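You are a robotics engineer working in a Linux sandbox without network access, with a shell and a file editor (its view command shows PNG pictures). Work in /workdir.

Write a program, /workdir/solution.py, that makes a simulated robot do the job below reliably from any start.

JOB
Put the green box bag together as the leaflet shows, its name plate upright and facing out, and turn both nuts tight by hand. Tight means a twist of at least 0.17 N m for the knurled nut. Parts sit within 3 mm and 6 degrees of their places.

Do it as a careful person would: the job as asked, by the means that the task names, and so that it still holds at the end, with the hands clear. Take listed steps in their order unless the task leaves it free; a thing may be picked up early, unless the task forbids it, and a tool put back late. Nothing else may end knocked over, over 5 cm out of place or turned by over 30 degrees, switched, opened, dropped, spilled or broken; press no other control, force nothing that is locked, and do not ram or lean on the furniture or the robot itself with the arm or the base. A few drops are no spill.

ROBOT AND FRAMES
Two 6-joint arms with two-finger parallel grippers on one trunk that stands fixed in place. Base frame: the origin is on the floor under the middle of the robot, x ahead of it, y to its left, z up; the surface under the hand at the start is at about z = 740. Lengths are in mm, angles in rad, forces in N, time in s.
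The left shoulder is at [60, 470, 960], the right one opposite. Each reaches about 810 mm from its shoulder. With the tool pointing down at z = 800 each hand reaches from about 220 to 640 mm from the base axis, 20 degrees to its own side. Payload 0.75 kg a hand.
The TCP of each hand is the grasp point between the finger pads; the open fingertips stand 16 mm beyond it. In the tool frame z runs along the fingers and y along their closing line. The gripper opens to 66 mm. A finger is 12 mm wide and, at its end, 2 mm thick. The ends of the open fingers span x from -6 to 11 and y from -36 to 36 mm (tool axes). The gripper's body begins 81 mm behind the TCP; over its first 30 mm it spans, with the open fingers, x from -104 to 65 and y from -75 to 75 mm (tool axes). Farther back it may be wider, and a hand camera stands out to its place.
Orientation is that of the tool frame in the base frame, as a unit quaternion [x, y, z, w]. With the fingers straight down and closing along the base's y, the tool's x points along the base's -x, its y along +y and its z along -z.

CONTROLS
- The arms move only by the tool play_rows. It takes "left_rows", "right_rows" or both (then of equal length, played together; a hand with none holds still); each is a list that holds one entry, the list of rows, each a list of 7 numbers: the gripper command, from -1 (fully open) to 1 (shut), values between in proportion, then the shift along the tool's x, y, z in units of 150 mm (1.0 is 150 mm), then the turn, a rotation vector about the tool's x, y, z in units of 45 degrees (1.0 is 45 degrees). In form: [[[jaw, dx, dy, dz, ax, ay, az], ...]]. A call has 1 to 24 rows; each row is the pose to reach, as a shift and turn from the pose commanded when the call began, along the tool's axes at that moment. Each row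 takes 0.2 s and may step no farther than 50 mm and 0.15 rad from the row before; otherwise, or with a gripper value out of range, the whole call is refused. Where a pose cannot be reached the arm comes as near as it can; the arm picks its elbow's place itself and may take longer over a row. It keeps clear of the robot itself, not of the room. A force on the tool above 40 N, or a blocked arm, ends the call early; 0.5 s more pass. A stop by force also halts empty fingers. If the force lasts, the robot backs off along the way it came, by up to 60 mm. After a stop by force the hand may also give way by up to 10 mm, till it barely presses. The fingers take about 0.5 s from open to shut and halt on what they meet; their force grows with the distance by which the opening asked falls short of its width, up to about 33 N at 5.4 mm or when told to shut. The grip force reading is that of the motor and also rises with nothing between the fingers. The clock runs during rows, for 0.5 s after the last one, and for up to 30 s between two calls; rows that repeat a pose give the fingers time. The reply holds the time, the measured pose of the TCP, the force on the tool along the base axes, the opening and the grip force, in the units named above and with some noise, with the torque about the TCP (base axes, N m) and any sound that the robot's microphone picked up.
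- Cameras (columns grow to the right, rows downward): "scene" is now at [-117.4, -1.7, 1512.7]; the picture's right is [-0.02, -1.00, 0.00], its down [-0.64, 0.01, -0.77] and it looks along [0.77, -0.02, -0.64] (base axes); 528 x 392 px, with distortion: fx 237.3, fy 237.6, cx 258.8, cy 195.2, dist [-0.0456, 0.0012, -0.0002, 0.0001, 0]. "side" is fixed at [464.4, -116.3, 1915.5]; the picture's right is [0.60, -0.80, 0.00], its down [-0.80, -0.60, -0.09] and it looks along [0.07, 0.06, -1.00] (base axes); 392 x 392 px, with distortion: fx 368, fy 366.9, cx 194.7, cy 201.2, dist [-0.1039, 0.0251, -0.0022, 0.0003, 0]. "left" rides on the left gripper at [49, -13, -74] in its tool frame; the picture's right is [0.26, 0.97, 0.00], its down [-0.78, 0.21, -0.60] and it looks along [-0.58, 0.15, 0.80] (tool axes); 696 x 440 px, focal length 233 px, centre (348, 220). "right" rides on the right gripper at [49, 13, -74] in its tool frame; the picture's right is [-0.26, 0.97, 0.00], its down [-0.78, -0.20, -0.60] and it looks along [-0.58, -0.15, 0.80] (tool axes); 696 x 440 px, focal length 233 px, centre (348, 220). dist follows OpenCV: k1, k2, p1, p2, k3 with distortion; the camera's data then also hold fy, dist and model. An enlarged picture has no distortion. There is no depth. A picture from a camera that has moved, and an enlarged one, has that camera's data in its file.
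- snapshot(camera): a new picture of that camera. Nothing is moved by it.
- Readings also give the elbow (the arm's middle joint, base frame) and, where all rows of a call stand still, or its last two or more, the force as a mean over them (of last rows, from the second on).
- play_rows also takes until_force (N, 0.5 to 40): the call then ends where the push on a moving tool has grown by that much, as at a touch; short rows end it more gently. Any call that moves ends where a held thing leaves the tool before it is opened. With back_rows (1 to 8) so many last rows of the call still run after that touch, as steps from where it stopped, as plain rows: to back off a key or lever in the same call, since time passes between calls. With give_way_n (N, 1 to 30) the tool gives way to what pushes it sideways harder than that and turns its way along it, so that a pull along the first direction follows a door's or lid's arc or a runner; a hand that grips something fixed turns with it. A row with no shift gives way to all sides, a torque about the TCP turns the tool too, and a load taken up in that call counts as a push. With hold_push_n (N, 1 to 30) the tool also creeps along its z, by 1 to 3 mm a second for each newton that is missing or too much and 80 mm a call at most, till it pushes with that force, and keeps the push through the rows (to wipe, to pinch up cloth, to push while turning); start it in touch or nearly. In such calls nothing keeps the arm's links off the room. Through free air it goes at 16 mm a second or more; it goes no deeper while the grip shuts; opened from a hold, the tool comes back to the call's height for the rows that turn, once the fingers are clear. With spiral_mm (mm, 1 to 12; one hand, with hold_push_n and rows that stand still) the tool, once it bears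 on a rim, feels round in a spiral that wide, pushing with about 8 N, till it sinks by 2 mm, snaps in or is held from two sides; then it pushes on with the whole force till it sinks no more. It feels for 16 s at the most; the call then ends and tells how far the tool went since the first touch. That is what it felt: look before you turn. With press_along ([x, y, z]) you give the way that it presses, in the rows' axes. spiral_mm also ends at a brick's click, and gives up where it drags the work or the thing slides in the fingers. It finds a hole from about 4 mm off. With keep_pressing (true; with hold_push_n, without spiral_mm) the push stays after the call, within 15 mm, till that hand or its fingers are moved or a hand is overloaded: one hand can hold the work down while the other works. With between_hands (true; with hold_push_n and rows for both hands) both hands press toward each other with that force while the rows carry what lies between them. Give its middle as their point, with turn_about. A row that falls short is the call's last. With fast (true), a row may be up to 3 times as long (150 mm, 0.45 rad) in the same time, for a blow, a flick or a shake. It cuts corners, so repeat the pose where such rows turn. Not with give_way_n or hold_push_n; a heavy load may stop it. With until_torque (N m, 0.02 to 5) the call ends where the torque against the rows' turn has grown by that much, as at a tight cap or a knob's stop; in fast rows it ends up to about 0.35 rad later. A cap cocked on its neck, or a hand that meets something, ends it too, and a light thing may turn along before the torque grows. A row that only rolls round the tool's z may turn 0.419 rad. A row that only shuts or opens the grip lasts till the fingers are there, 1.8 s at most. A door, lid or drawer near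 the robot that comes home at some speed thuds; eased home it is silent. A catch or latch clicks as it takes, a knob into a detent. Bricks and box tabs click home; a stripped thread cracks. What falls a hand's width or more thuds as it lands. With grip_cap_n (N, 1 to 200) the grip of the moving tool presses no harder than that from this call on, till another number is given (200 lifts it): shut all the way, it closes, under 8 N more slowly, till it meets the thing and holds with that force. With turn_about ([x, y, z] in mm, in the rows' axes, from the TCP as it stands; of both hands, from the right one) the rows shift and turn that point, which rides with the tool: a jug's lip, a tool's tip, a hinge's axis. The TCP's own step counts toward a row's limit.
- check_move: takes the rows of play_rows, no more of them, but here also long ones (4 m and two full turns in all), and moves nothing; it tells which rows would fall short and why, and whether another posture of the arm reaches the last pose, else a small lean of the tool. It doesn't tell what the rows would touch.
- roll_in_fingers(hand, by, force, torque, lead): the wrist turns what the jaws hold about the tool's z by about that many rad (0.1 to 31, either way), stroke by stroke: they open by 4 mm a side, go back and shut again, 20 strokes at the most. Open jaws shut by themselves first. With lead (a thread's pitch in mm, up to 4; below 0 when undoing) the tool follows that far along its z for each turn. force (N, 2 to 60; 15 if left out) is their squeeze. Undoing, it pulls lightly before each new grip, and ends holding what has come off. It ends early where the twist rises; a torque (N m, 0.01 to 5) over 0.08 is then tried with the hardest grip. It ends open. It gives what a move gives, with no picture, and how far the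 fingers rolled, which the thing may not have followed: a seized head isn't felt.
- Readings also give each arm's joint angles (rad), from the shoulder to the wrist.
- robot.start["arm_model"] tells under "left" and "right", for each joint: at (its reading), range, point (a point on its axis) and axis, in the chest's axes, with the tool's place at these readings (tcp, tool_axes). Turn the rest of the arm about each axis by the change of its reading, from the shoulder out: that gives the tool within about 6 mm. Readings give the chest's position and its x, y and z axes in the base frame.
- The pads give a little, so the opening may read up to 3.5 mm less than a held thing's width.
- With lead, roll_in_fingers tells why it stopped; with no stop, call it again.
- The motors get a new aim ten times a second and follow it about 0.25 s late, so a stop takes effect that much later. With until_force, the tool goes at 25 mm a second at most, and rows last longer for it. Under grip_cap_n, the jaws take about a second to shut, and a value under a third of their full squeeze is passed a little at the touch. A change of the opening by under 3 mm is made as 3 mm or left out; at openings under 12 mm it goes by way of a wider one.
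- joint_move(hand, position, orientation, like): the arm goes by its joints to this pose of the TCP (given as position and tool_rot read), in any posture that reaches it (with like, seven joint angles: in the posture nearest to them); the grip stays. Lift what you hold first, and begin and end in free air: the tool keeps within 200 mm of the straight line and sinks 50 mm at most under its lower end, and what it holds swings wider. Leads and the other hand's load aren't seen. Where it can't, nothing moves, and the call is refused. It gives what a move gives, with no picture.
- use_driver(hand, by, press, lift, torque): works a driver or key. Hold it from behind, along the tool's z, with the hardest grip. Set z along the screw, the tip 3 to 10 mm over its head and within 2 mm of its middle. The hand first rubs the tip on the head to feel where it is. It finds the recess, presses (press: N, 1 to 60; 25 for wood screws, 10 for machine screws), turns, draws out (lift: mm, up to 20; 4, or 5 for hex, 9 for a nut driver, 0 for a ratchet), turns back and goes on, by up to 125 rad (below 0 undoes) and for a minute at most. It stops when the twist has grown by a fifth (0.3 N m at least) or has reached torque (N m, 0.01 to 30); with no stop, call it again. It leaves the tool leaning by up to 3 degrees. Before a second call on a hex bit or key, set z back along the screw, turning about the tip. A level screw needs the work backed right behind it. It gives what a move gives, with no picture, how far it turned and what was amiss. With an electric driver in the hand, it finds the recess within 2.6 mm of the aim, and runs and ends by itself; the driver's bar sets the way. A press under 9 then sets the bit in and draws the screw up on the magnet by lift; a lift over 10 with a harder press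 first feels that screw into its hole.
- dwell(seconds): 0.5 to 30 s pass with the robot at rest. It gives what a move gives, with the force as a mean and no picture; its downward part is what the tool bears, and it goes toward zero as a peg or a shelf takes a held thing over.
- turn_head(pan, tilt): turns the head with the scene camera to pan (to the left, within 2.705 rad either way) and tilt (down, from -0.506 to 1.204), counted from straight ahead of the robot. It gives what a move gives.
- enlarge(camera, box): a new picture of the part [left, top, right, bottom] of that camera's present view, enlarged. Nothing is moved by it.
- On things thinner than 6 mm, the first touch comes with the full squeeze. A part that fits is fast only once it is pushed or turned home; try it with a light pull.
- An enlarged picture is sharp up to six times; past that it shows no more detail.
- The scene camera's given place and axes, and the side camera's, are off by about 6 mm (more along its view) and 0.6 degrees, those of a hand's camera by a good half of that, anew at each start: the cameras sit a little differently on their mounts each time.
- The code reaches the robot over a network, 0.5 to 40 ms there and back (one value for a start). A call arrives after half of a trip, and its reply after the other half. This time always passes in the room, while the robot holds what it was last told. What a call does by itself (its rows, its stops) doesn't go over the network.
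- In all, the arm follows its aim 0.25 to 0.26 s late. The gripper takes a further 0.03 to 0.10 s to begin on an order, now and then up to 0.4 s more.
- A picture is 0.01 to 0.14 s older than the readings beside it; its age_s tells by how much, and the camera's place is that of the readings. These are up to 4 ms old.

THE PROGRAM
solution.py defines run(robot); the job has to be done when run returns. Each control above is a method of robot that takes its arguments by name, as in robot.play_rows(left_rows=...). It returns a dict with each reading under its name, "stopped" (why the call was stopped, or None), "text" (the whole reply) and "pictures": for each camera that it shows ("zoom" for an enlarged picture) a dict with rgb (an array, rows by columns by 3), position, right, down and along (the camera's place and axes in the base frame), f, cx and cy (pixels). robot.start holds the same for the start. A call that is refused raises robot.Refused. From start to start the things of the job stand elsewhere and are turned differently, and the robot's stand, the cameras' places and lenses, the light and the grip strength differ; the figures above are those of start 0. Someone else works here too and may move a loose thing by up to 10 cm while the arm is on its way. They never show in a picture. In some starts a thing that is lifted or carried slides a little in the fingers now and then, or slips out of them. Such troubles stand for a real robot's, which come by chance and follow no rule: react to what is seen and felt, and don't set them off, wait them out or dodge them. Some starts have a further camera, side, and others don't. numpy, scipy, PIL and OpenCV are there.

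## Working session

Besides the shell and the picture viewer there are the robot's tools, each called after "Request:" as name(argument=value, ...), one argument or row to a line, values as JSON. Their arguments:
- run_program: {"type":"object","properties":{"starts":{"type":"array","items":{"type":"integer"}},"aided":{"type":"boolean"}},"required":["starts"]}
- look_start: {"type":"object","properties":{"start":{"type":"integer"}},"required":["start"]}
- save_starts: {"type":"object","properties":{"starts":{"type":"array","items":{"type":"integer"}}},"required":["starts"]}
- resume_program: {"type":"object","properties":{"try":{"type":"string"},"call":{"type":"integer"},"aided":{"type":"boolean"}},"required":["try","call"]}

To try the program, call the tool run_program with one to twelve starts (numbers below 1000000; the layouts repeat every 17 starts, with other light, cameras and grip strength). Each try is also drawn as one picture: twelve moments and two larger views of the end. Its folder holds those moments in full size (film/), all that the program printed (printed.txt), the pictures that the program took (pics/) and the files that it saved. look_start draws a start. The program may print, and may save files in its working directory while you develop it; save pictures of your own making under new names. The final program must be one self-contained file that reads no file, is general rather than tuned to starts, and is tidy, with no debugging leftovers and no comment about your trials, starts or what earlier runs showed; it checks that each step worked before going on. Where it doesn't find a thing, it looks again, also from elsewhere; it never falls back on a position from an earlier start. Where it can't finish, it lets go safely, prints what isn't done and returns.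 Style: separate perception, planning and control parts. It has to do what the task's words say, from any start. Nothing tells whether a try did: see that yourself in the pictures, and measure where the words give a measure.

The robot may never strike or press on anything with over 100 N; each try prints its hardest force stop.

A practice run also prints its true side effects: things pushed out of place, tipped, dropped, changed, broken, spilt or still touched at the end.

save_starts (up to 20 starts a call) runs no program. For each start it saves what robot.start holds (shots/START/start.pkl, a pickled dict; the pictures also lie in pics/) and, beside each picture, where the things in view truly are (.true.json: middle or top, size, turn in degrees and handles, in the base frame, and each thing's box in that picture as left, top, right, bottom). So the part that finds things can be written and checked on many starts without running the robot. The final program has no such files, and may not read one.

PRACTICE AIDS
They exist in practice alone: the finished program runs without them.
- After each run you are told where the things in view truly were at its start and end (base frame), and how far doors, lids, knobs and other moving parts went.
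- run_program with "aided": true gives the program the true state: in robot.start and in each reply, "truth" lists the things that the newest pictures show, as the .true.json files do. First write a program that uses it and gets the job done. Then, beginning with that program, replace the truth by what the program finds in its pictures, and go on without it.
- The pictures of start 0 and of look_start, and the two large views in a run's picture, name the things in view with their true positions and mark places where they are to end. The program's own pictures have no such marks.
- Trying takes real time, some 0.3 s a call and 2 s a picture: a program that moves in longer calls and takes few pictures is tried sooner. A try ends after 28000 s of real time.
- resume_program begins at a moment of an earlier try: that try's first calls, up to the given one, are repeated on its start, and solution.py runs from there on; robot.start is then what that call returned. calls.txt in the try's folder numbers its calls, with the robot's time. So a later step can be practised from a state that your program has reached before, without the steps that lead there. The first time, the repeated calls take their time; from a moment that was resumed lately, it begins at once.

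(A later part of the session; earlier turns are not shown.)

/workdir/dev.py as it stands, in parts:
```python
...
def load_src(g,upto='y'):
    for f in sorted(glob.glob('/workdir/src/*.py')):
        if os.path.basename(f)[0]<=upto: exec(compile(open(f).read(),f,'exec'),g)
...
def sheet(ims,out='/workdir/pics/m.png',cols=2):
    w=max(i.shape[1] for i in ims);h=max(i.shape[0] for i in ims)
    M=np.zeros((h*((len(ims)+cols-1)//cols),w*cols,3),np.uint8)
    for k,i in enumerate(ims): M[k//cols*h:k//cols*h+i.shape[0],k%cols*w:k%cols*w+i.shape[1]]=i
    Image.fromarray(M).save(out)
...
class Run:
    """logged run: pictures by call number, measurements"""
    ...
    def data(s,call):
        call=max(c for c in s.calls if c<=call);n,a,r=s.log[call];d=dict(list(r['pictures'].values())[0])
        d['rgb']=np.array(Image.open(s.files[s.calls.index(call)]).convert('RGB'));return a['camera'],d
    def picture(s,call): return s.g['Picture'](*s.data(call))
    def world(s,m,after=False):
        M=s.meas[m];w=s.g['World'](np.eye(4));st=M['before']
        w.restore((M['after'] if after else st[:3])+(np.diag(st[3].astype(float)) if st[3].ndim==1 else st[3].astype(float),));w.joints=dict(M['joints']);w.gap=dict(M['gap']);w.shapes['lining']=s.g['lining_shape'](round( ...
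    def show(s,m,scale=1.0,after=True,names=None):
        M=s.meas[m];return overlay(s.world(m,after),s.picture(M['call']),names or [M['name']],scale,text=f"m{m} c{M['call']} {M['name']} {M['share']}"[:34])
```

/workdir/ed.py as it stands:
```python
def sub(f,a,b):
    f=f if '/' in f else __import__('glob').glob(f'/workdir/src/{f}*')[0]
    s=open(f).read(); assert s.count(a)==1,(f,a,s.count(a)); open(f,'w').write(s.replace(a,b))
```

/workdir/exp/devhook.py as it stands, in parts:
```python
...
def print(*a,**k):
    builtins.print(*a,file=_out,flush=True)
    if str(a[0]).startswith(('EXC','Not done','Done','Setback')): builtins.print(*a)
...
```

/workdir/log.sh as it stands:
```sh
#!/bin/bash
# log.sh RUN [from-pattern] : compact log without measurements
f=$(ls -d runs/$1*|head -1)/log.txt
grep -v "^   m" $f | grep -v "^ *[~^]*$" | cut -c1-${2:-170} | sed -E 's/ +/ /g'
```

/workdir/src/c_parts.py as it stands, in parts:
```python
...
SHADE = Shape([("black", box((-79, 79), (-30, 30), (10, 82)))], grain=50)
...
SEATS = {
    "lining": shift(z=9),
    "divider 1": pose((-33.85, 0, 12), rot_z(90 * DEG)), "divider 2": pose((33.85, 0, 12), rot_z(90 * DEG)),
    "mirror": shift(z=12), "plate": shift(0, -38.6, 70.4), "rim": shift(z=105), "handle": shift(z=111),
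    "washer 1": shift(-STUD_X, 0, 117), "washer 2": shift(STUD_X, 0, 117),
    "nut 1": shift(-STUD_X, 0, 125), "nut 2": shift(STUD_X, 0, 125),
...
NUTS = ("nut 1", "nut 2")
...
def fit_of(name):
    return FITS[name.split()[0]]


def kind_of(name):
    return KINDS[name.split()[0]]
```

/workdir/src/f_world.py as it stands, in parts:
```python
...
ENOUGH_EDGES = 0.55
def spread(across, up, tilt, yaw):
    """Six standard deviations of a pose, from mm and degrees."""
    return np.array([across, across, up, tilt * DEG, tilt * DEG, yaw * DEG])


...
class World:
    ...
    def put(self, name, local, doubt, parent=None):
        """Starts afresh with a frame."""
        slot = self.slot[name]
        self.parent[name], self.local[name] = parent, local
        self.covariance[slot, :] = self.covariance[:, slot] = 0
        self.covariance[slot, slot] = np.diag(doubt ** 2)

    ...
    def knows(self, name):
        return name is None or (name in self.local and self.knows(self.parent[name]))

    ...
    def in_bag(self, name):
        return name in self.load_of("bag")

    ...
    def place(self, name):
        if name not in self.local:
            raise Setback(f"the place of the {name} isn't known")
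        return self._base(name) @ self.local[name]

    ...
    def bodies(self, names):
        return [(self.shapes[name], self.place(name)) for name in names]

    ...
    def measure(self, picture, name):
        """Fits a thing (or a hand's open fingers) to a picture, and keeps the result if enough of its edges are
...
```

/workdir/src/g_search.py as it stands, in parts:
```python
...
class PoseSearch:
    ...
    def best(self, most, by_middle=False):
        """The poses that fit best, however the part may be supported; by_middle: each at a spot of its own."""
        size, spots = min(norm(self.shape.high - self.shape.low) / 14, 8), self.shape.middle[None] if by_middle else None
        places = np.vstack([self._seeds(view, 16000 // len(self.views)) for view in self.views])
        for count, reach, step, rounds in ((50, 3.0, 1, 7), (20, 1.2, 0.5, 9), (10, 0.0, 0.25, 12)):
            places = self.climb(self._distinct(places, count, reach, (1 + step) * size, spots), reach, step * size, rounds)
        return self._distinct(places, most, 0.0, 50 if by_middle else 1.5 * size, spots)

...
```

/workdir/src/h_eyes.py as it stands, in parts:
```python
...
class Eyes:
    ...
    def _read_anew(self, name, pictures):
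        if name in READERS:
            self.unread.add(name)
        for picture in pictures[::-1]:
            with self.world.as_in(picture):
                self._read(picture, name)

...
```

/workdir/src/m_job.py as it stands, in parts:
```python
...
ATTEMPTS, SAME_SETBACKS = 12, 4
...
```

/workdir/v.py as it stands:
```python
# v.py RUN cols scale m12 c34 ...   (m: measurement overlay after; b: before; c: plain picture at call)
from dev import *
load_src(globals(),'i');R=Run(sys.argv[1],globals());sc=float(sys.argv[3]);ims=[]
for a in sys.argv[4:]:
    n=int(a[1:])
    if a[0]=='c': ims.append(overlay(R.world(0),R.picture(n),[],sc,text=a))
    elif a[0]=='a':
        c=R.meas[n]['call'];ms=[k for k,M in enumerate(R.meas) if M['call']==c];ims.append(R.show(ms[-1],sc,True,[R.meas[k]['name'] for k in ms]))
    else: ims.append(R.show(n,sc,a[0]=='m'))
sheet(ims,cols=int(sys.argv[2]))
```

View /workdir/pics/m.png

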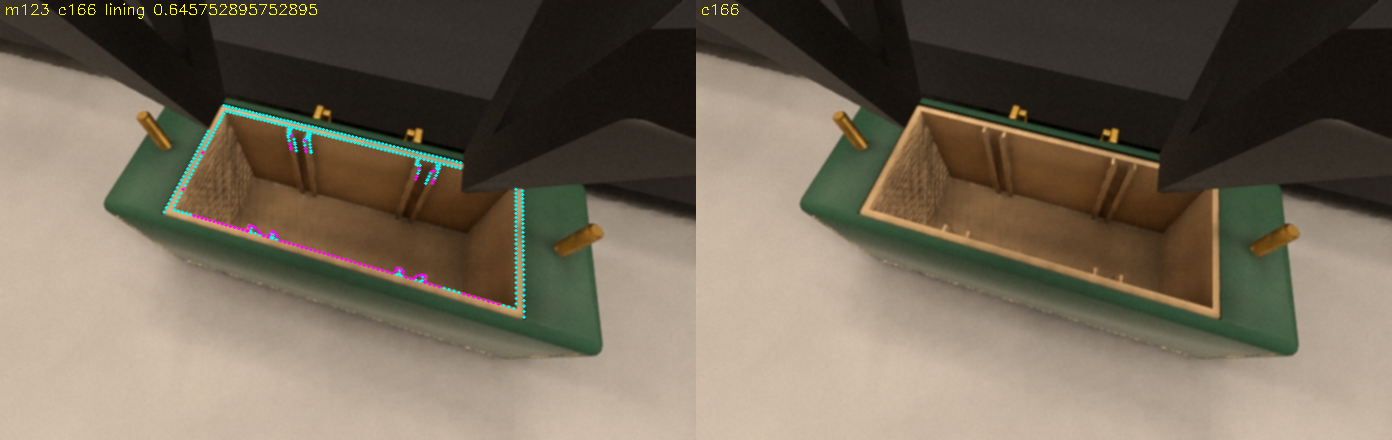

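```bash
cd /workdir && cat src/f_world.py | sed -n 1,270p
```

```text
# =============================================================================
# Perception: where everything is, and how surely
# =============================================================================

ENOUGH_EDGES = 0.55


def spread(across, up, tilt, yaw):
    """Six standard deviations of a pose, from mm and degrees."""
    return np.array([across, across, up, tilt * DEG, tilt * DEG, yaw * DEG])


def lever(offset):
    """Carries a step over to a point that lies this far from the one it was told for."""
    result = np.eye(6)
    result[:3, 3:] = -skew(offset)
    return result


def in_axes(place):
    return np.kron(np.eye(2), place[:3, :3])


class World:
    """A Kalman filter over a tree of frames. Hands ride on arms whose errors are learnt as it goes, cameras on
    hands, and things stand on the table (None), ride on a hand, or sit on a stand or in the bag."""

    ARM_ERRORS = np.r_[[0.025] * 6, 5, 5, 5, 0.001, 0.0015, 0.004, 0.004]  # joint zeros, base shift, sag
    TOOL_WOBBLE = spread(0.35, 0.35, 0.12, 0.1)
    PICTURE_ERROR = spread(0.1, 0.15, 0.12, 0.08)

    def __init__(self, scene_camera):
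        frames = (*HANDS, "left camera", "right camera", "scene camera", *THINGS)
        arm = len(self.ARM_ERRORS)
        self.arm_slot = {hand: slice(k * arm, (k + 1) * arm) for k, hand in enumerate(HANDS)}
        self.slot = {name: slice(2 * arm + 6 * k, 2 * arm + 6 * k + 6) for k, name in enumerate(frames)}
        self.covariance = np.diag(np.r_[self.ARM_ERRORS, self.ARM_ERRORS, np.zeros(6 * len(frames))] ** 2)
        self.errors = {hand: np.zeros(arm) for hand in HANDS}
        self.parent, self.local, self.joints, self.gap = {}, {}, {}, {}
        self.missed, self.upset = set(), set()
        self.last_place = {name: pose((*WORK_AREA.mean(0), TABLE)) for name in THINGS}
        self.shapes = {name: kind_of(name).shape for name in THINGS} | {hand: OPEN_FINGERS for hand in HANDS}
        self.put("scene camera", scene_camera, spread(6, 6, 0.6, 0.6))
        for hand in HANDS:
            self.put(hand, np.eye(4), self.TOOL_WOBBLE)
            self.put(hand + " camera", camera_mount(hand), spread(2.8, 2.8, 0.3, 0.3), hand)
        for stand, stock in STOCK.items():
            for part, offset in stock.items():
                self.put(part, offset, spread(1.0, 0.2, 0.7, 0.7), stand)

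    # --- the tree -------------------------------------------------------------------------------------------

    def put(self, name, local, doubt, parent=None):
        """Starts afresh with a frame."""
        slot = self.slot[name]
        self.parent[name], self.local[name] = parent, local
        self.covariance[slot, :] = self.covariance[:, slot] = 0
        self.covariance[slot, slot] = np.diag(doubt ** 2)

    def forget(self, name):
        if self.knows(name):
            self.last_place[name] = self.place(name)
        self.local.pop(name, None)

    def lose(self, name):
        """A thing may have fallen, and may lie anyhow."""
        self.forget(name)
        self.upset.add(name)

    def miss(self, name):
        """A thing isn't seen where it was. The first time, it or its stand has likely just been shifted."""
        if name in self.missed:
            self.lose(name)
        elif not self.in_bag(name):
            self.forget(self.parent[name] or name)
        self.missed.add(name)

    def flip(self, name, flip):
        """A thing turns out to lie another way round than was thought."""
        change = np.eye(len(self.covariance))
        change[self.slot[name], self.slot[name]] = lever(self.local[name][:3, :3] @ flip[:3, 3])
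        self.local[name], self.covariance = self.local[name] @ flip, change @ self.covariance @ change.T

    def swap(self, a, b):
        """Two like things on the table change names."""
        order = np.arange(len(self.covariance))
        order[self.slot[a]], order[self.slot[b]] = order[self.slot[b]].copy(), order[self.slot[a]].copy()
        self.covariance = self.covariance[np.ix_(order, order)]
        self.local[a], self.local[b] = self.local[b], self.local[a]

    def knows(self, name):
        return name is None or (name in self.local and self.knows(self.parent[name]))

    def things(self):
        return [name for name in THINGS if self.knows(name)]

    def load_of(self, name):
        """The parts that a thing carries, and where; also while its own place isn't known."""
        return {part: self.local[part] for part in SEATS if part in self.local and self.parent[part] == name}

    def in_bag(self, name):
        return name in self.load_of("bag")

    def riding_on(self, frame):
        """The things that move with a frame."""
        own = [name for name in THINGS if name in self.local and self.parent[name] == frame]
        return own + [name for child in own for name in self.riding_on(child)]

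    def _true_joints(self, hand, q):
        errors = self.errors[hand]
        return q + errors[:6] + np.r_[0, errors[9:], 0] * weight_on_joints(hand, q)

    def _base(self, name):
        """The pose of what a frame rides on."""
        if name in HANDS:
            return pose(self.errors[name][6:9]) @ forward(name, self._true_joints(name, self.joints[name]))
        return np.eye(4) if self.parent[name] is None else self.place(self.parent[name])

    def place(self, name):
        if name not in self.local:
            raise Setback(f"the place of the {name} isn't known")
        return self._base(name) @ self.local[name]

    def relative(self, frame, name):
        return inverse(self.place(frame)) @ self.place(name)

    def joints_for(self, hand, tool):
        """What the joints read when the tool is truly at this pose."""
        true = backward(hand, pose(-self.errors[hand][6:9]) @ tool @ inverse(self.local[hand]))
        return 2 * true - self._true_joints(hand, true)

    def tool_at(self, hand, q):
        return pose(self.errors[hand][6:9]) @ forward(hand, self._true_joints(hand, q)) @ self.local[hand]

    def _slope(self, name, point):
        """How a point riding on a frame shifts and turns with the filter's state."""
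        rows = np.zeros((6, len(self.covariance)))
        while name is not None:
            rows[:, self.slot[name]] = lever(point - self.place(name)[:3, 3]) @ in_axes(self._base(name))
            if name in HANDS:
                q = self.joints[name]
                joints = jacobian(name, self._true_joints(name, q), point)
                rows[:, self.arm_slot[name]] = np.c_[joints, np.eye(6, 3), (joints * weight_on_joints(name, q))[:, 1:5]]
            name = self.parent[name]
        return rows

    def _relative_slope(self, frame, name):
        origin = self.place(name)[:3, 3]
        return self._slope(name, origin) - self._slope(frame, origin)

    def doubt(self, frame, name):
        """The covariance of a thing's pose as against a frame, in base axes."""
        rows = self._relative_slope(frame, name)
        return rows @ self.covariance @ rows.T

    def attach(self, name, parent):
        """From now on the thing moves with another frame."""
        place, rows = self.place(name), self._relative_slope(parent, name)
        self.parent[name] = parent
        base = self._base(name)
        self.local[name] = inverse(base) @ place
        change = np.eye(len(self.covariance))
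        change[self.slot[name]] = in_axes(base).T @ rows
        self.covariance = change @ self.covariance @ change.T

    def shake(self, name, doubt, about=None):
        """A thing may have moved by about this much, in the axes and round the origin of a pose (else its own)."""
        place = self.place(name)
        about = place if about is None else about
        rows = in_axes(self._base(name)).T @ lever(place[:3, 3] - about[:3, 3]) @ in_axes(about)
        self.covariance[self.slot[name], self.slot[name]] += rows * doubt ** 2 @ rows.T

    def _move(self, state):
        self.errors = {hand: self.errors[hand] + state[self.arm_slot[hand]] for hand in HANDS}
        self.local = {name: nudged(local, state[self.slot[name]]) for name, local in self.local.items()}

    def know(self, name, place, doubt):
        """Takes in that a thing is at a place, within a doubt."""
        rows = self._slope(name, self.place(name)[:3, 3])
        gain = self.covariance @ rows.T @ np.linalg.inv(rows @ self.covariance @ rows.T + np.diag(doubt ** 2))
        self._move(gain @ step_between(self.place(name), place))
        self.covariance -= gain @ rows @ self.covariance

    def read(self, hand, q, gap):
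        """New readings. What the arm's model leaves unexplained changes as the arm moves."""
        keep = np.exp(-norm(q - self.joints.get(hand, q)) / 0.6)
        slot = self.slot[hand]
        self.joints[hand], self.gap[hand] = q, gap
        self.local[hand] = nudged(np.eye(4), keep * step_between(np.eye(4), self.local[hand]))
        self.covariance[slot, :] *= keep
        self.covariance[:, slot] *= keep
        self.covariance[slot, slot] += np.diag((1 - keep ** 2) * self.TOOL_WOBBLE ** 2)

    def readings(self):
        return dict(self.joints), dict(self.gap)

    @contextmanager
    def as_in(self, picture):
        """The arms as they were when a picture was taken."""
        now, (self.joints, self.gap) = self.readings(), picture.readings
        yield
        self.joints, self.gap = now

    def snapshot(self):
        return dict(self.errors), dict(self.local), dict(self.parent), self.covariance.copy()

    def restore(self, saved):
        self.errors, self.local, self.parent = (dict(part) for part in saved[:3])
        self.covariance = saved[3].copy()

    # --- measuring ------------------------------------------------------------------------------------------

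    def bodies(self, names):
        return [(self.shapes[name], self.place(name)) for name in names]

    def in_the_way(self, camera, name):
        """All that may hide a thing from a camera, or lie behind it."""
        bodies = self.bodies([thing for thing in self.things() if thing != name]) + [(BASE_PLATE, np.eye(4))]
        if self.knows("bag"):
            bodies.append((SHADE, self.place("bag")))
        for hand in HANDS:
            tool = self.place(hand)
            if name != hand:
                bodies += finger_bodies(tool, self.gap[hand])
            if camera != hand + " camera":
                bodies += arm_bodies(hand, self.joints[hand], tool)
        return bodies

    def edges(self, picture, name, extra=np.zeros(6)):
        bodies = [(self.shapes[name], nudged(self.place(name), extra))] + self.in_the_way(picture.camera, name)
        return Edges(picture, self.place(picture.camera), bodies)

    def measure(self, picture, name):
        """Fits a thing (or a hand's open fingers) to a picture, and keeps the result if enough of its edges are
        there. Returns that share, or None if too little of the thing is in view."""
        saved, rows = self.snapshot(), self._relative_slope(picture.camera, name)
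        prior = rows @ self.covariance @ rows.T + np.diag(self.PICTURE_ERROR ** 2)
        information, step = np.linalg.inv(prior), np.zeros(6)
        gain = self.covariance @ rows.T @ information
        edges = self.edges(picture, name)
        if len(edges) < 25:
            return None
        doubt = np.median(edges.doubt(prior))
        for width in [None] * (int(doubt > 0.8) + int(doubt > 8)) + [2.5, 1.5, 1.0]:
            if width is None:
                step = step + edges.search(prior, -information @ step)
            else:
                change, told, share = edges.refine(prior, -information @ step, width)
                step = step + change
            self.restore(saved)
            self._move(gain @ step)
            edges = self.edges(picture, name, step - rows @ gain @ step)
            if len(edges) < 15:
                share = 0.0
                break
        if share < ENOUGH_EDGES:
            self.restore(saved)
            return share
        rows = self._relative_slope(picture.camera, name)
        prior = rows @ self.covariance @ rows.T + np.diag(self.PICTURE_ERROR ** 2)
        gain = self.covariance @ rows.T @ np.linalg.inv(prior)
        self.covariance -= gain @ (prior - np.linalg.inv(np.linalg.inv(prior) + told)) @ gain.T
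        self.covariance = (self.covariance + self.covariance.T) / 2
        return share
```

```bash
cd /workdir && cat > t32.py <<'E'
from dev import *
load_src(globals(),'i');R=Run('038_start28',globals())
ims=[]
for m,names in((122,['bag']),(123,['lining'])):
    im=R.show(m,3.0,True,names);ims.append(im[300:1000,400:1700])
sheet(ims,cols=1)
print([ (M['name'],M['share']) for M in R.meas[121:125]])
E
python3 t32.py; grep "m12[1-4] " runs/038_start28/log.txt
```

```text
[('lining', np.float64(0.9021978021978022)), ('bag', np.float64(0.9252271139063591)), ('lining', np.float64(0.6457528957528957)), ('lining', np.float64(0.6444444444444445))]
   m121 c150 left f311 lining 0.90 0.7 0.1 0.3 0.1 -0.2 0.0
   m122 c166 left f385 bag 0.93 -0.4 0.0 0.9 -0.1 0.0 -0.0
   m123 c166 left f385 lining 0.65 -0.3 1.2 -1.7 0.4 -0.1 0.0
   m124 c166 left f385 lining 0.64 -0.3 1.2 -1.8 0.4 -0.1 0.0
```

View /workdir/pics/m.png

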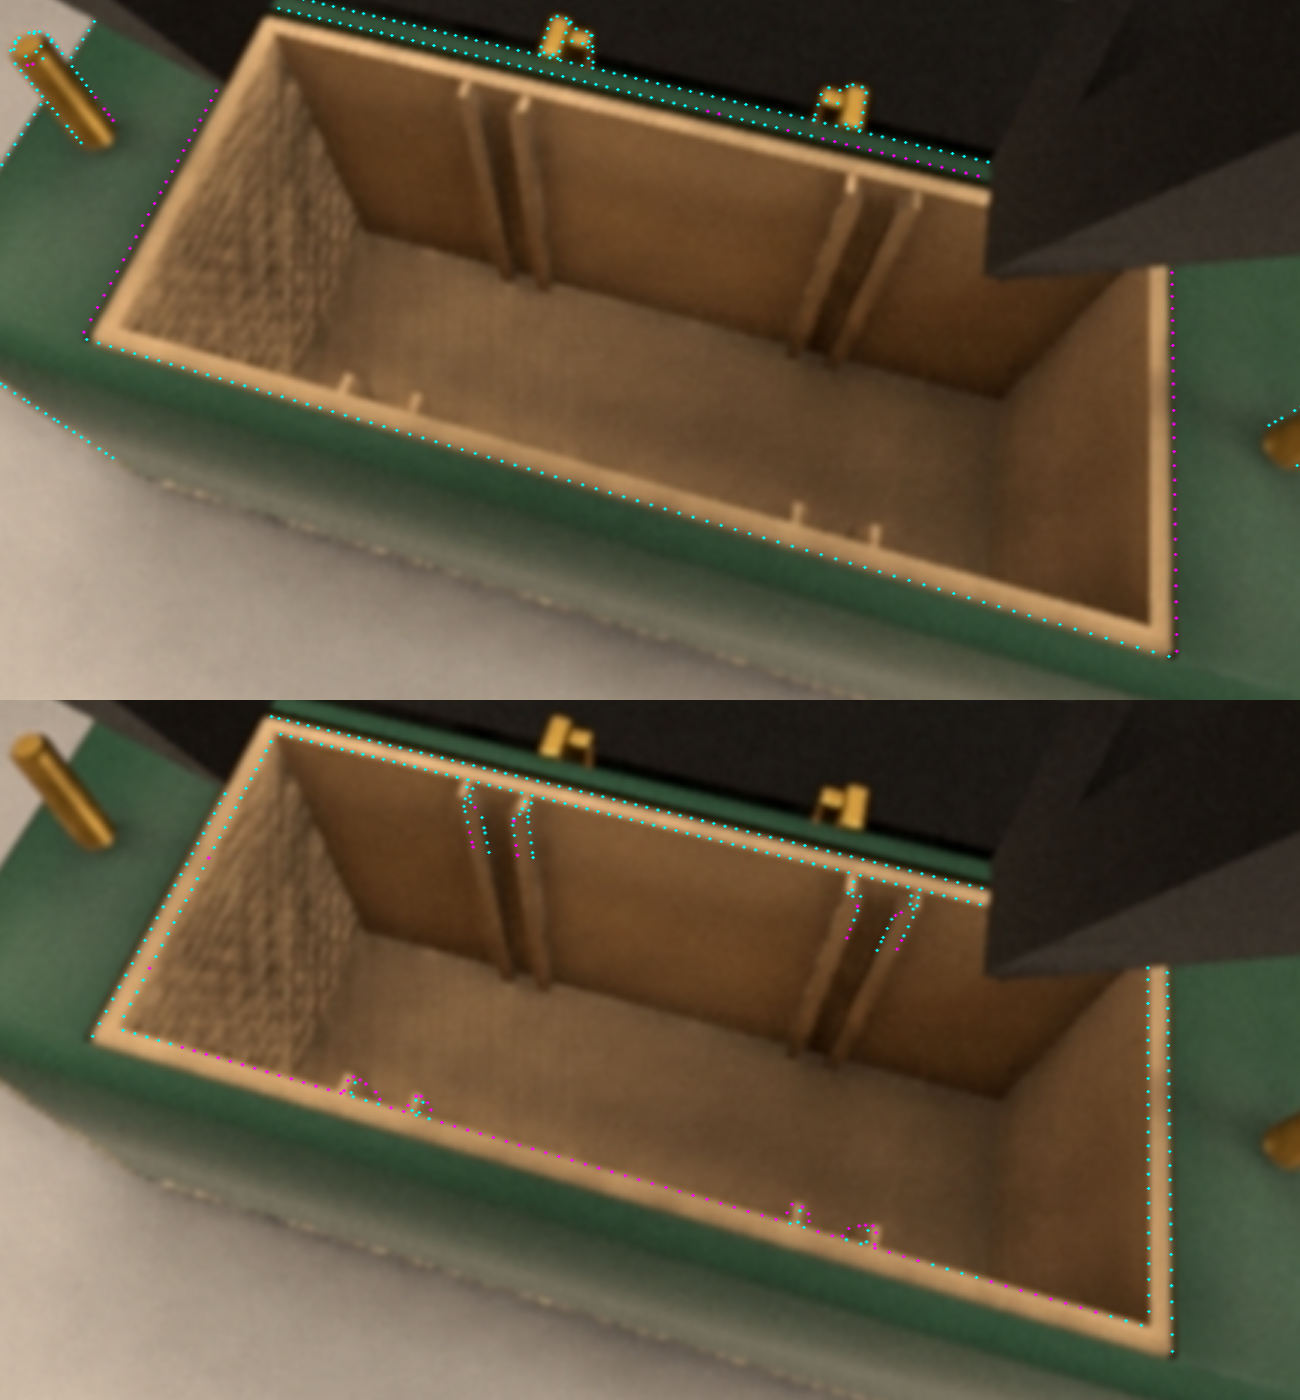

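```bash
cd /workdir && PYTHONPATH=. python3 - <<'E'
from ed import sub
sub('f','''        if self.knows("bag"):
            bodies.append((SHADE, self.place("bag")))''','''        if self.knows("bag") and not (name == "lining" and self.in_bag(name)):
            bodies.append((SHADE, self.place("bag")))''')
E
cat > t33.py <<'E'
from dev import *
load_src(globals(),'i')
for run in sorted(glob.glob('runs/03[78]_*')):
    R=Run(os.path.basename(run),globals())
    pres=[k for k,M in enumerate(R.meas) if M['name']=='lining' and M['before'][2].get('lining')=='bag'][0]
    w=R.world(pres);p=R.picture(R.meas[pres]['call']);s=w.measure(p,'lining')
    out=[f"{s:.2f} h{w.local['lining'][2,3]-9:.1f}"]
    ab=[k for k,M in enumerate(R.meas[:pres]) if M['name']=='bag' and R.data(M['call'])[0]!='scene' and M['before'][2].get('lining') is None and M['before'][2].get('bag') is None and M['share']>.7]
    for k in ab[-5:]:
        w=R.world(k,True);p=R.picture(R.meas[k]['call']);b=0
        for up,tilt in((1.5,.7),(9,2)):
            w.put('lining',SEATS['lining'],spread(.7,up,tilt,.5),'bag');b=max(b,w.measure(p,'lining') or 0)
        out.append(f"{b:.2f}")
    print(run,out)
E
python3 t33.py
```

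```text
runs/037_start20 ['0.96 h-0.5', '0.32', '0.39', '0.32', '0.32', '0.29']
runs/038_start21 ['0.94 h-0.4', '0.47', '0.38', '0.41', '0.37', '0.43']
runs/038_start22 ['0.96 h-0.3', '0.33', '0.39', '0.35', '0.37', '0.41']
runs/038_start23 ['0.95 h-0.4', '0.29', '0.26', '0.26', '0.25', '0.27']
runs/038_start24 ['0.92 h-0.5', '0.30', '0.43', '0.38', '0.37', '0.43']
runs/038_start25 ['0.96 h-0.5', '0.46', '0.36', '0.56', '0.40', '0.36']
runs/038_start26 ['0.96 h-0.6', '0.31', '0.42', '0.31', '0.30', '0.31']
runs/038_start27 ['0.97 h-0.6', '0.23', '0.31', '0.17', '0.17', '0.20']
runs/038_start28 ['0.95 h-0.7', '0.23', '0.23', '0.16', '0.16', '0.25']
```

```bash
cd /workdir && ./log.sh 038_start21 200 | grep -v "settle\|_sinks_to\|review_table\|move_by\|SOUND\|likely_spots" | sed -n '/fit c.*nut 1/,$p' | cut -c1-190 | head -90
```

```text
== fit c547-629 5s ('nut 1',) t=1533 clock 1175.5 [-0.07 0.13 1.37 0.04 -0.04 0. ]
 relay c632-632 2s nut 2 picks 143 left lean 15 pinch [ 0. 0. 10.5] w25 cost 2.3 goal [400. -35. 740.] tilt 0 yaw 90
 STOP 646 play_rows stopped in row 5 (left hand): the held thing left the tool; the commanded pose is now the measured one
Setback: the left arm was stopped: stopped in row 5 (left hand): the held thing left the tool; the commanded pose is now the measured one
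 height_in_bag c656-657 0s nut 2 -15.6
 _take_anew c666-693 1s nut -16.4 in hand [ 0.85 1.94 23.45] gap 24.0 bag [260.98 15. ] -88.0
 STOP 694 play_rows stopped in row 2 (right hand): the torque grew by the amount asked; the commanded pose is now the measured one
== fit c653-701 2s ('nut 2',) t=1736 clock 1303.9 [ -0.2 0.19 -16.81 -0.11 -0.37 0.01]
 steady_bag c712-721 1s right F [1.9, 0.4, 1.0]
 _take_anew c721-725 0s nut 1.5 in hand [ 4.49 -1.04 17.91] gap 22.4 bag [260.99 16.84] -88.1
 _turn_firmly c721-744 0s in hand [-1.12 -4.44 17.03] gap 22.7 0 4 5 2 2 5 8 10 1 4 4 8 10 6 9 5 8 11 7
 _take_anew c744-752 0s nut 1.1 in hand [ 3.39 -0.63 21.47] gap 24.0 bag [256.05 17.55] -86.8
 _turn_firmly c744-772 0s in hand [ 2.14 -2.82 19.25] gap 23.7 0 2 3 1 5 3 8 0 4 10 10 9 12 8 7 7 25 22 20 19
 _take_anew c772-780 0s nut 0.9 in hand [ 3.3 -0.07 21.61] gap 23.4 bag [253.52 18.48] -86.2
 _turn_firmly c772-785 0s in hand [ 3.32 -0.26 22.13] gap 23.4 0 6 4 10 39
== tighten c701-799 3s ('nut 1',) t=2071 clock 1432.1 [-0.01 0.08 0.88 0.02 -0.07 0. ]
 steady_bag c812-820 1s left F [0.8, 1.2, 1.9]
Setback: the right hand gets no proper hold of the nut 2
 steady_bag c875-884 1s left F [-0.8, -0.1, -0.2]
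Setback: the right hand gets no proper hold of the nut 2
 height_in_bag c928-929 0s nut 2 -14.5
 steady_bag c938-948 1s left F [-0.9, -0.6, 0.6]
 _take_anew c948-952 0s nut -15.6 in hand [ 3.19 -0.61 23.74] gap 23.7 bag [255.22 22.9 ] -85.1
 _turn_firmly c948-971 0s in hand [ 3.92 -0.23 24.09] gap 23.7 0 7 4 8 5 13 10 5 5 4 9 12 9 6 10 7 3 3 7
 _take_anew c971-986 1s nut -15.7 in hand [ 3.11 -0.48 24.04] gap 23.7 bag [253.17 23.13] -87.2
 _turn_firmly c971-1005 1s in hand [ 5.07 0.5 24. ] gap 23.7 0 6 9 6 7 9 8 7 4 7 3 7 11 5 7 11 9 3 3
 _take_anew c1005-1016 1s nut -15.7 in hand [ 3.86 -0.01 23.99] gap 23.0 bag [252.04 23.1 ] -87.7
 _turn_firmly c1005-1037 1s in hand [ 4.44 0.8 24.09] gap 22.4 0 3 10 9 14 14 10 16 12 9 15 12 7 14 13 9 10 8 8 10 8
 _take_anew c1037-1048 1s nut -15.8 in hand [ 2.93 -0.59 24.1 ] gap 23.7 bag [249.46 23. ] -89.1
 _turn_firmly c1037-1067 1s in hand [ 4.51 1.15 24.17] gap 23.7 0 8 7 5 5 0 12 6 7 7 7 7 12 5 9 7 10 7 11
 _take_anew c1067-1085 1s nut -15.8 in hand [ 2.01 -0.47 23.9 ] gap 22.4 bag [248.83 23.24] -89.7
 _turn_firmly c1067-1104 1s in hand [ 2.27 1.02 24.02] gap 22.1 0 8 13 7 5 7 8 4 6 12 4 5 7 5 6 6 7 5 4
 _take_anew c1104-1124 1s nut -15.9 in hand [ 2.88 -0.28 24.18] gap 22.4 bag [248.59 23.68] -90.1
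 _turn_firmly c1104-1143 1s in hand [ 4.52 0.54 24.33] gap 22.4 0 5 10 8 10 6 10 6 9 4 7 4 8 8 8 3 6 9 5
 _take_anew c1143-1156 1s nut -15.9 in hand [ 3.27 -0.62 23.91] gap 23.0 bag [247.87 24.34] -90.7
 _turn_firmly c1143-1176 1s in hand [ 3.74 0.41 24.23] gap 23.0 0 11 14 6 11 10 11 17 12 9 9 13 6 5 8 7 8 5 7 6
 _take_anew c1176-1196 1s nut -15.9 in hand [ 2.89 0.25 24.04] gap 23.4 bag [247.76 24.98] -91.2
 _turn_firmly c1176-1215 1s in hand [ 4.06 -0.39 24.1 ] gap 23.4 0 6 14 8 8 9 10 6 10 9 12 8 8 7 7 7 2 11 9
Setback: the right hand gets no proper hold of the nut 2
 height_in_bag c1262-1263 0s nut 2 None
 identify c1309-1309 6s nut 2 True [255. 234. 740.] tilt 0 yaw 0 unread {'divider 1', 'divider 2'} m1.98 e0.96 t0 | m1.94 e0.94 t3 | m1.53 e0.59 t94
 take c1312-1324 0s nut 2 left lean 0 gap 23.7 off [-0.54 -0.02 -0.4 0.13 -0.33 -0. ]
== _seating c1324-1324 0s left lean 0 pinch [ 0. 0. 10.5] w25 cost 0.3 goal [0. 0. slip 0.6 0.4
Setback: the nut 2 isn't held the way that was planned
== _seating c1337-1337 0s NONE slip 5.1 22.5
 relay c1337-1337 1s nut 2 picks 1 left lean 0 pinch [ 0. 0. 10.5] w25 cost 0.1 goal [400. 105. 740.] tilt 0 yaw -120
Setback: the nut 2 isn't held the way that was planned
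== _seating c1342-1342 0s left lean 0 pinch [ 0. 0. 10.5] w25 cost 0.1 goal [0. 0. slip 3.4 22.1
 _takes c1345-1351 0s False height 8.9
Setback: the nut 2 isn't held the way that was planned
== _seating c1362-1362 0s NONE slip 3.6 25.7
 relay c1362-1362 1s nut 2 picks 1 left lean 0 pinch [ 0. 0. 10.5] w25 cost 0.1 goal [400. 105. 740.] tilt 0 yaw -120
Setback: the nut 2 isn't held the way that was planned
 anywhere c1364-1364 0s nut 2 left lean 0 pinch [ 0. 0. 10.5] w25 cost 0.4 goal [400. 35. 740.] tilt 0 yaw -90
 set_down c1364-1372 0s left F [3.1, -4.0, -1.4]
Not done: tighten the nut 2
```

```bash
cd /workdir && grep "^   m" runs/038_start21/log.txt | awk '{c=substr($2,2)+0; if (c>=1324 && c<=1364) print}' | grep "nut" | cut -c1-100; grep "^   m" runs/038_start21/log.txt | awk '{c=substr($2,2)+0; if (c==657||c==929||c==1263) print}'
```

```text
   m598 c1324 left f790 nut 2 0.88 -0.4 0.0 -0.3 0.1 0.6 0.0
   m601 c1329 left f544 nut 2 0.82 0.1 0.0 0.2 0.2 0.1 -0.0
   m605 c1334 left f548 nut 2 0.28 0.0 0.0 0.0 0.0 0.0 0.0
   m606 c1334 left f548 nut 2 0.57 1.9 0.1 -0.3 0.1 -0.5 0.0
   m607 c1334 left f548 nut 2 0.57 1.9 0.1 -0.3 0.1 -0.3 0.0
   m608 c1334 left f548 nut 2 0.58 -2.5 -0.0 -0.9 0.7 13.7 -0.3
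   m609 c1334 left f548 nut 2 0.78 4.2 0.5 -2.7 -0.3 0.4 0.0
   m610 c1339 left f850 nut 2 0.38 0.0 0.0 0.0 0.0 0.0 0.0
   m611 c1339 left f850 nut 2 0.64 -2.7 -0.3 1.8 0.1 0.4 0.0
   m612 c1339 left f850 nut 2 0.65 -2.3 -0.3 2.0 0.0 -1.3 0.0
   m613 c1339 left f850 nut 2 0.95 -2.4 -0.7 2.3 -1.2 -0.0 0.1
   m616 c1345 left f556 nut 2 0.80 0.1 0.1 0.1 0.5 -0.3 0.0
   m617 c1345 left f556 nut 2 0.82 0.1 0.1 0.4 0.6 -0.2 0.0
   m618 c1345 left f556 nut 2 0.82 0.2 0.1 0.5 0.7 0.1 0.0
   m621 c1350 left f534 nut 2 0.68 0.0 0.0 0.0 0.1 -0.1 0.0
   m622 c1350 left f534 nut 2 0.68 0.0 -0.0 0.2 0.3 -0.1 0.0
   m623 c1350 left f534 nut 2 0.68 0.0 0.0 0.2 0.5 -0.2 0.0
   m626 c1355 left f551 nut 2 0.76 -0.2 -0.0 0.1 0.0 0.3 0.0
   m627 c1355 left f551 nut 2 0.76 -0.2 -0.1 0.1 0.1 0.4 0.0
   m628 c1355 left f551 nut 2 0.73 -0.2 -0.1 0.1 0.0 0.6 0.0
   m631 c1359 left f536 nut 2 0.64 -0.0 -0.0 0.0 -0.0 0.2 0.0
   m632 c1359 left f536 nut 2 0.65 -0.0 -0.0 0.0 0.1 0.4 0.0
   m633 c1359 left f536 nut 2 0.64 -0.0 -0.0 0.1 0.1 0.5 0.0
   m634 c1359 left f536 nut 2 0.64 -4.5 -0.1 -0.9 0.6 13.4 -0.1
   m635 c1359 left f536 nut 2 0.79 1.6 0.4 -3.0 -0.1 3.7 0.1
   m636 c1364 left f841 nut 2 0.44 0.0 0.0 0.0 0.0 0.0 0.0
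   m637 c1364 left f841 nut 2 0.63 -3.7 -0.3 2.2 0.1 5.0 -0.1
   m638 c1364 left f841 nut 2 0.63 -2.1 -0.3 2.3 -0.1 -3.0 -0.1
   m639 c1364 left f841 nut 2 0.97 -2.0 -0.6 2.8 -1.1 -2.4 0.0
   m391 c657 scene f1534 bag 0.99 -0.0 0.0 -0.0 0.0 0.0 -0.0
   m392 c657 scene f1534 nut 2 0.46 0.0 0.0 0.0 0.0 0.0 0.0
   m393 c657 scene f1534 nut 2 0.69 -0.2 -0.1 -15.6 0.1 -0.2 -0.0
   m480 c929 scene f1528 bag 0.97 -0.0 -0.0 -0.0 0.0 0.0 0.0
   m481 c929 scene f1528 nut 2 0.43 0.0 0.0 0.0 0.0 0.0 0.0
   m482 c929 scene f1528 nut 2 0.93 -0.1 -0.2 -14.5 0.1 -0.1 -0.0
   m577 c1263 scene f1512 bag 0.98 -0.0 -0.1 -0.0 0.0 0.0 -0.1
   m578 c1263 scene f1512 nut 2 0.19 0.0 0.0 0.0 0.0 0.0 0.0
   m579 c1263 scene f1512 nut 2 0.56 0.2 0.1 14.1 -0.4 -1.1 0.0
```

```bash
cd /workdir && python3 v.py 038_start21 3 0.66 m601 c1334 m609 m613 m616 m635 m393 m482 m579
```

```text
(no output)
```

View /workdir/pics/m.png

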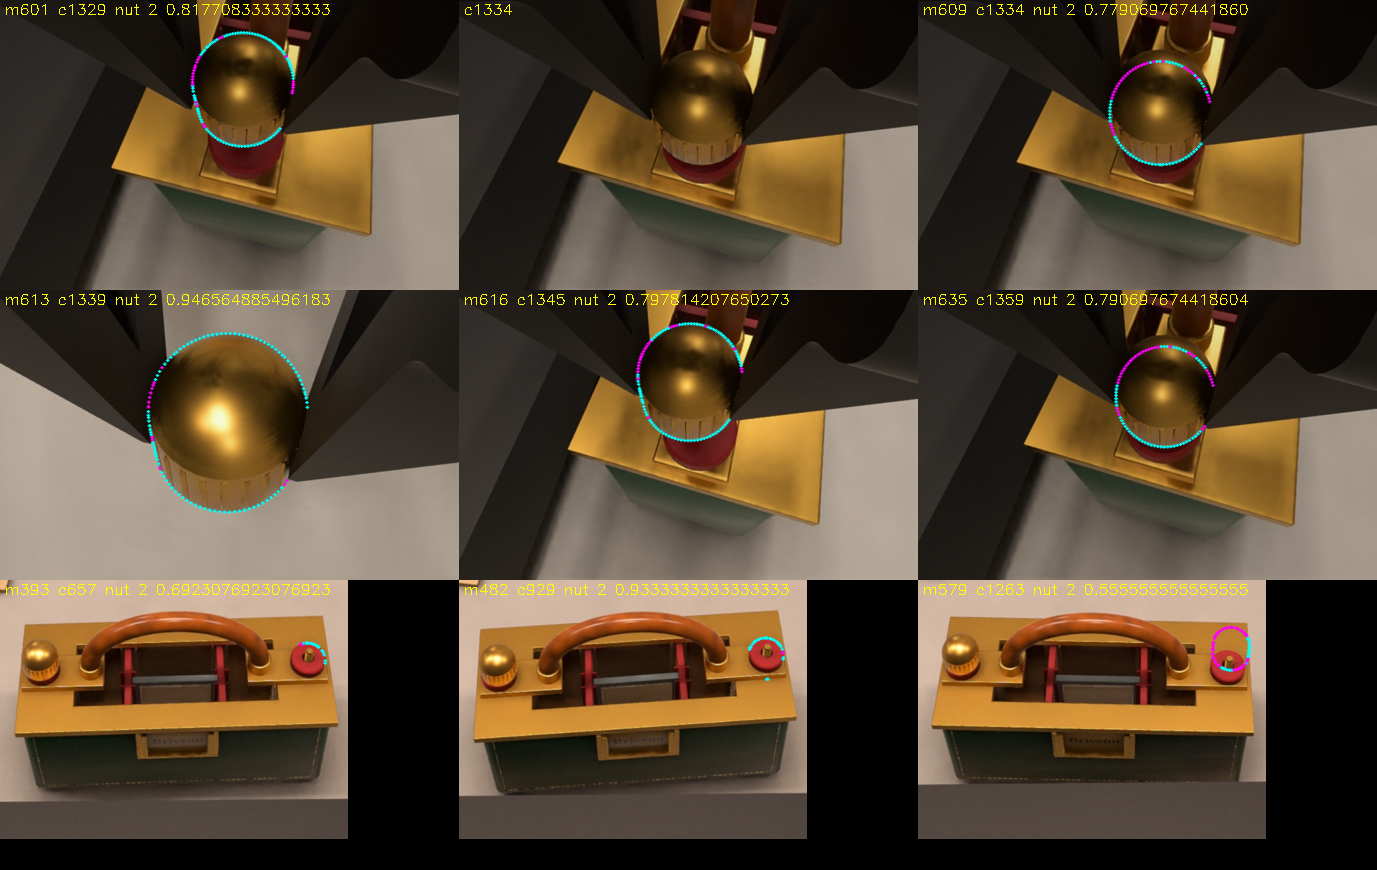

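```bash
cd /workdir && python3 v.py 038_start21 2 1.0 m606 m631 && for r in runs/037* runs/038*; do echo -n "$r "; awk '/^   m/ && $5=="nut" && $3!="scene"{c=$2; if(c!=last){printf "%s ", $7}; last=c}' $r/log.txt | tr ' ' '\n' | sort | head -14 | tr '\n' ' '; echo; done
```

```text
runs/037_start20 0.79 0.79 0.81 0.82 0.82 0.84 0.84 0.86 0.86 0.88 0.88 0.89 0.89 0.89 
runs/038_start21 0.07 0.14 0.14 0.15 0.15 0.18 0.18 0.18 0.28 0.38 0.38 0.39 0.40 0.41 
runs/038_start22 0.00 0.70 0.75 0.75 0.77 0.80 0.84 0.85 0.86 0.87 0.87 0.88 0.88 0.88 
runs/038_start23 0.73 0.79 0.80 0.82 0.83 0.85 0.86 0.87 0.88 0.89 0.90 0.90 0.90 0.90 
runs/038_start24 0.76 0.81 0.82 0.82 0.85 0.85 0.86 0.86 0.86 0.86 0.87 0.87 0.88 0.88 
runs/038_start25 0.76 0.78 0.80 0.86 0.86 0.86 0.87 0.87 0.87 0.88 0.89 0.89 0.89 0.90 
runs/038_start26 0.77 0.77 0.78 0.80 0.82 0.83 0.83 0.84 0.84 0.84 0.87 0.87 0.88 0.88 
runs/038_start27 0.69 0.78 0.79 0.79 0.81 0.83 0.83 0.86 0.87 0.87 0.87 0.87 0.87 0.90 
runs/038_start28 0.75 0.83 0.83 0.86 0.88 
```

View /workdir/pics/m.png

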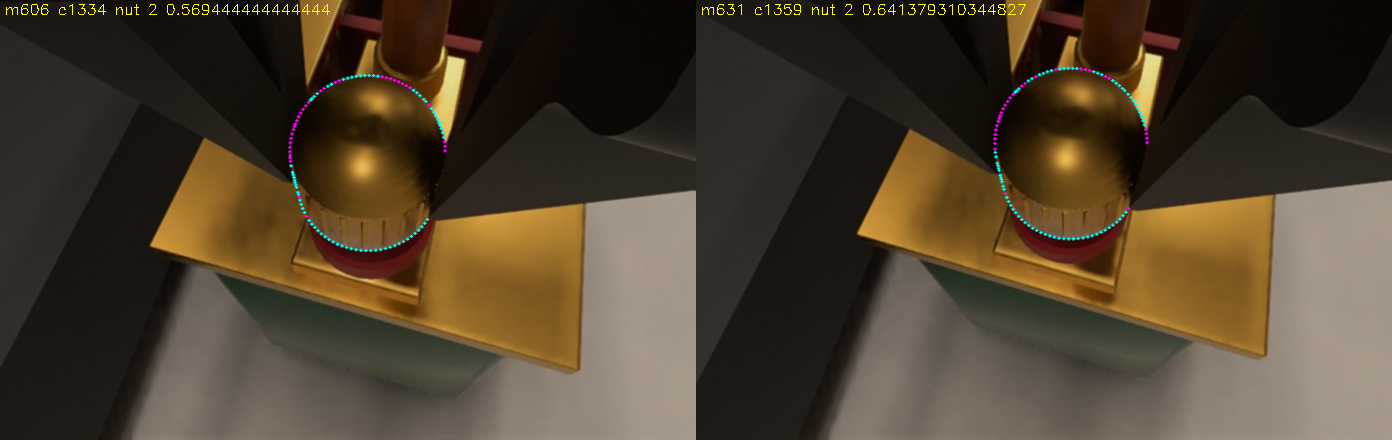

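```bash
cd /workdir && PYTHONPATH=. python3 - <<'E'
from ed import sub
sub('h','''        spins = kind_of(name).is_round and abs(world.place(name)[:3, 2] @ about[:3, 2]) > 0.9
''','''        spins = kind_of(name).is_round and abs(world.place(name)[:3, 2] @ about[:3, 2]) > 0.9
        proves_swing = 0.87 if name in NUTS else 0.72  # a nut is nearly a ball
''')
sub('h','''            if wider > max(best[0] + 0.08, 0.72 if swing or best[0] >= ENOUGH_EDGES else 0.63):''',
'''            if wider > max(best[0] + 0.08, proves_swing if swing else 0.72 if best[0] >= ENOUGH_EDGES else 0.63):''')
sub('h','''                if (world.measure(picture, name) or 0) > 0.65:
                    self._read_anew(name, [picture])
                    return world.local[name][2, 3] - SEATS[name][2, 3]
''','''                share, height = world.measure(picture, name) or 0.0, world.local[name][2, 3] - SEATS[name][2, 3]
                if share > 0.65 and -3 < height < fit_of(name).entry:
                    self._read_anew(name, [picture])
                    return height
''')
sub('m','ATTEMPTS, SAME_SETBACKS = 12, 4','ATTEMPTS, SAME_SETBACKS = 16, 6')
E
cat > t34.py <<'E'
from dev import *
load_src(globals(),'i')
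def test(R,k,name):
    out=[]
    for up,tilt in((1.5,.7),(9,2)):
        w=R.world(k,True);p=R.picture(R.meas[k]['call'])
        w.put(name,SEATS[name],spread(.7,up,tilt,.5),'bag');s=w.measure(p,name) or 0
        out.append(f"{s:.2f}@{w.local[name][2,3]-SEATS[name][2,3]:.0f}")
    return '/'.join(out)
for run in sorted(glob.glob('runs/03[78]_*'))[:-1]:
    R=Run(os.path.basename(run),globals())
    ks=[k for k,M in enumerate(R.meas) if M['name']=='washer 2' and M['before'][2].get('washer 2')=='bag' and R.data(M['call'])[0]=='scene'][:1]
    kh=[k for k,M in enumerate(R.meas) if M['name']=='handle' and M['before'][2].get('handle')=='bag' and R.data(M['call'])[0]=='scene'][:1]
    kr=[k for k,M in enumerate(R.meas) if M['name']=='rim' and M['before'][2].get('rim')=='bag' and R.data(M['call'])[0]=='scene'][-1:]
    print(run[5:],'nuts',[test(R,k,n) for k in ks for n in NUTS],'washers',[test(R,k,n) for k in kh for n in ('washer 1','washer 2')])
R=Run('038_start21',globals());print('present',[test(R,k,'nut 1') for k in (391,480,577)])
E
python3 t34.py; ./log.sh 038_start24 200 | grep -v "settle\|_sinks_to\|review_table\|SOUND\|likely_spots" | sed -n '/fit c.*plate/,/fit c.*rim/p' | cut -c1-200
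```

```text
037_start20 nuts ['0.23@0/0.55@0', '0.44@0/0.48@0'] washers ['0.13@0/0.37@0', '0.14@0/0.00@0']
038_start21 nuts ['0.34@0/1.00@-13', '0.43@0/0.72@-13'] washers ['0.11@0/0.15@0', '0.13@0/0.22@0']
038_start22 nuts ['0.28@0/0.48@0', '0.43@0/1.00@-14'] washers ['0.14@0/0.07@0', '0.18@0/0.00@0']
038_start23 nuts ['0.41@0/1.00@-14', '0.33@0/0.53@0'] washers ['0.14@0/0.00@0', '0.14@0/0.16@0']
038_start24 nuts ['0.26@0/0.50@0', '0.37@0/1.00@-14'] washers ['0.14@0/0.16@0', '0.14@0/0.16@0']
038_start25 nuts ['0.31@0/0.46@0', '0.43@0/1.00@-14'] washers ['0.12@0/0.15@0', '0.14@0/0.14@0']
038_start26 nuts ['0.33@0/0.54@0', '0.30@0/0.56@15'] washers ['0.06@0/0.08@0', '0.05@0/0.06@0']
038_start27 nuts ['0.28@0/0.87@-15', '0.44@0/1.00@-15'] washers ['0.13@0/0.14@0', '0.15@0/0.20@0']
present ['0.93@0/0.94@1', '0.95@-0/0.95@-1', '0.99@-0/0.99@-0']
== fit c257-295 5s ('plate',) t=577 clock 530.8 [ 0.53 0.04 -0.01 0.68 0.15 0.13]
 take c298-310 0s rim right lean 0 gap 19.0 off [-0.3 -0.05 -0.72 0.3 0.54 0.01]
== _seating c310-310 0s right lean 0 pinch [ 0. 34.5 5.5] w19 cost 0.0 goal [0. 0. slip 0.6 0.6
 STOP 311 play_rows stopped in row 13 (right hand): the held thing left the tool; the commanded pose is now the measured one
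Setback: the right arm was stopped: stopped in row 13 (right hand): the held thing left the tool; the commanded pose is now the measured one
 height_in_bag c321-322 1s rim None
 identify c348-348 3s rim True [ 389. -135. 740.] tilt 0 yaw 91 unread {'divider 1', 'divider 2'} m2.27 e0.97 t0 | m2.27 e0.97 t0
 STOP 361 play_rows stopped in row 1 (right hand): the force on the tool passed its limit at 40 N (the readings are from after the stop); the commanded pose is now the measured one
Setback: the right arm was stopped: stopped in row 1 (right hand): the force on the tool passed its limit at 40 N (the readings are from after the stop); the commanded pose is now the measured one
 take c370-386 0s rim right lean 0 gap 19.0 off [-1.5 -0.02 0.86 -0.46 0.48 -0.14]
== _seating c386-386 0s right lean 0 pinch [ 0. -34.5 5.5] w19 cost 0.0 goal [0. slip 2.0 0.7
 _engage c389-412 2s True height 22.3
 height_in_bag c419-420 0s rim 0.1
== fit c367-420 6s ('rim',) t=811 clock 766.7 [-0.79 -0.54 0.11 -0.31 -0.06 0.17]
```

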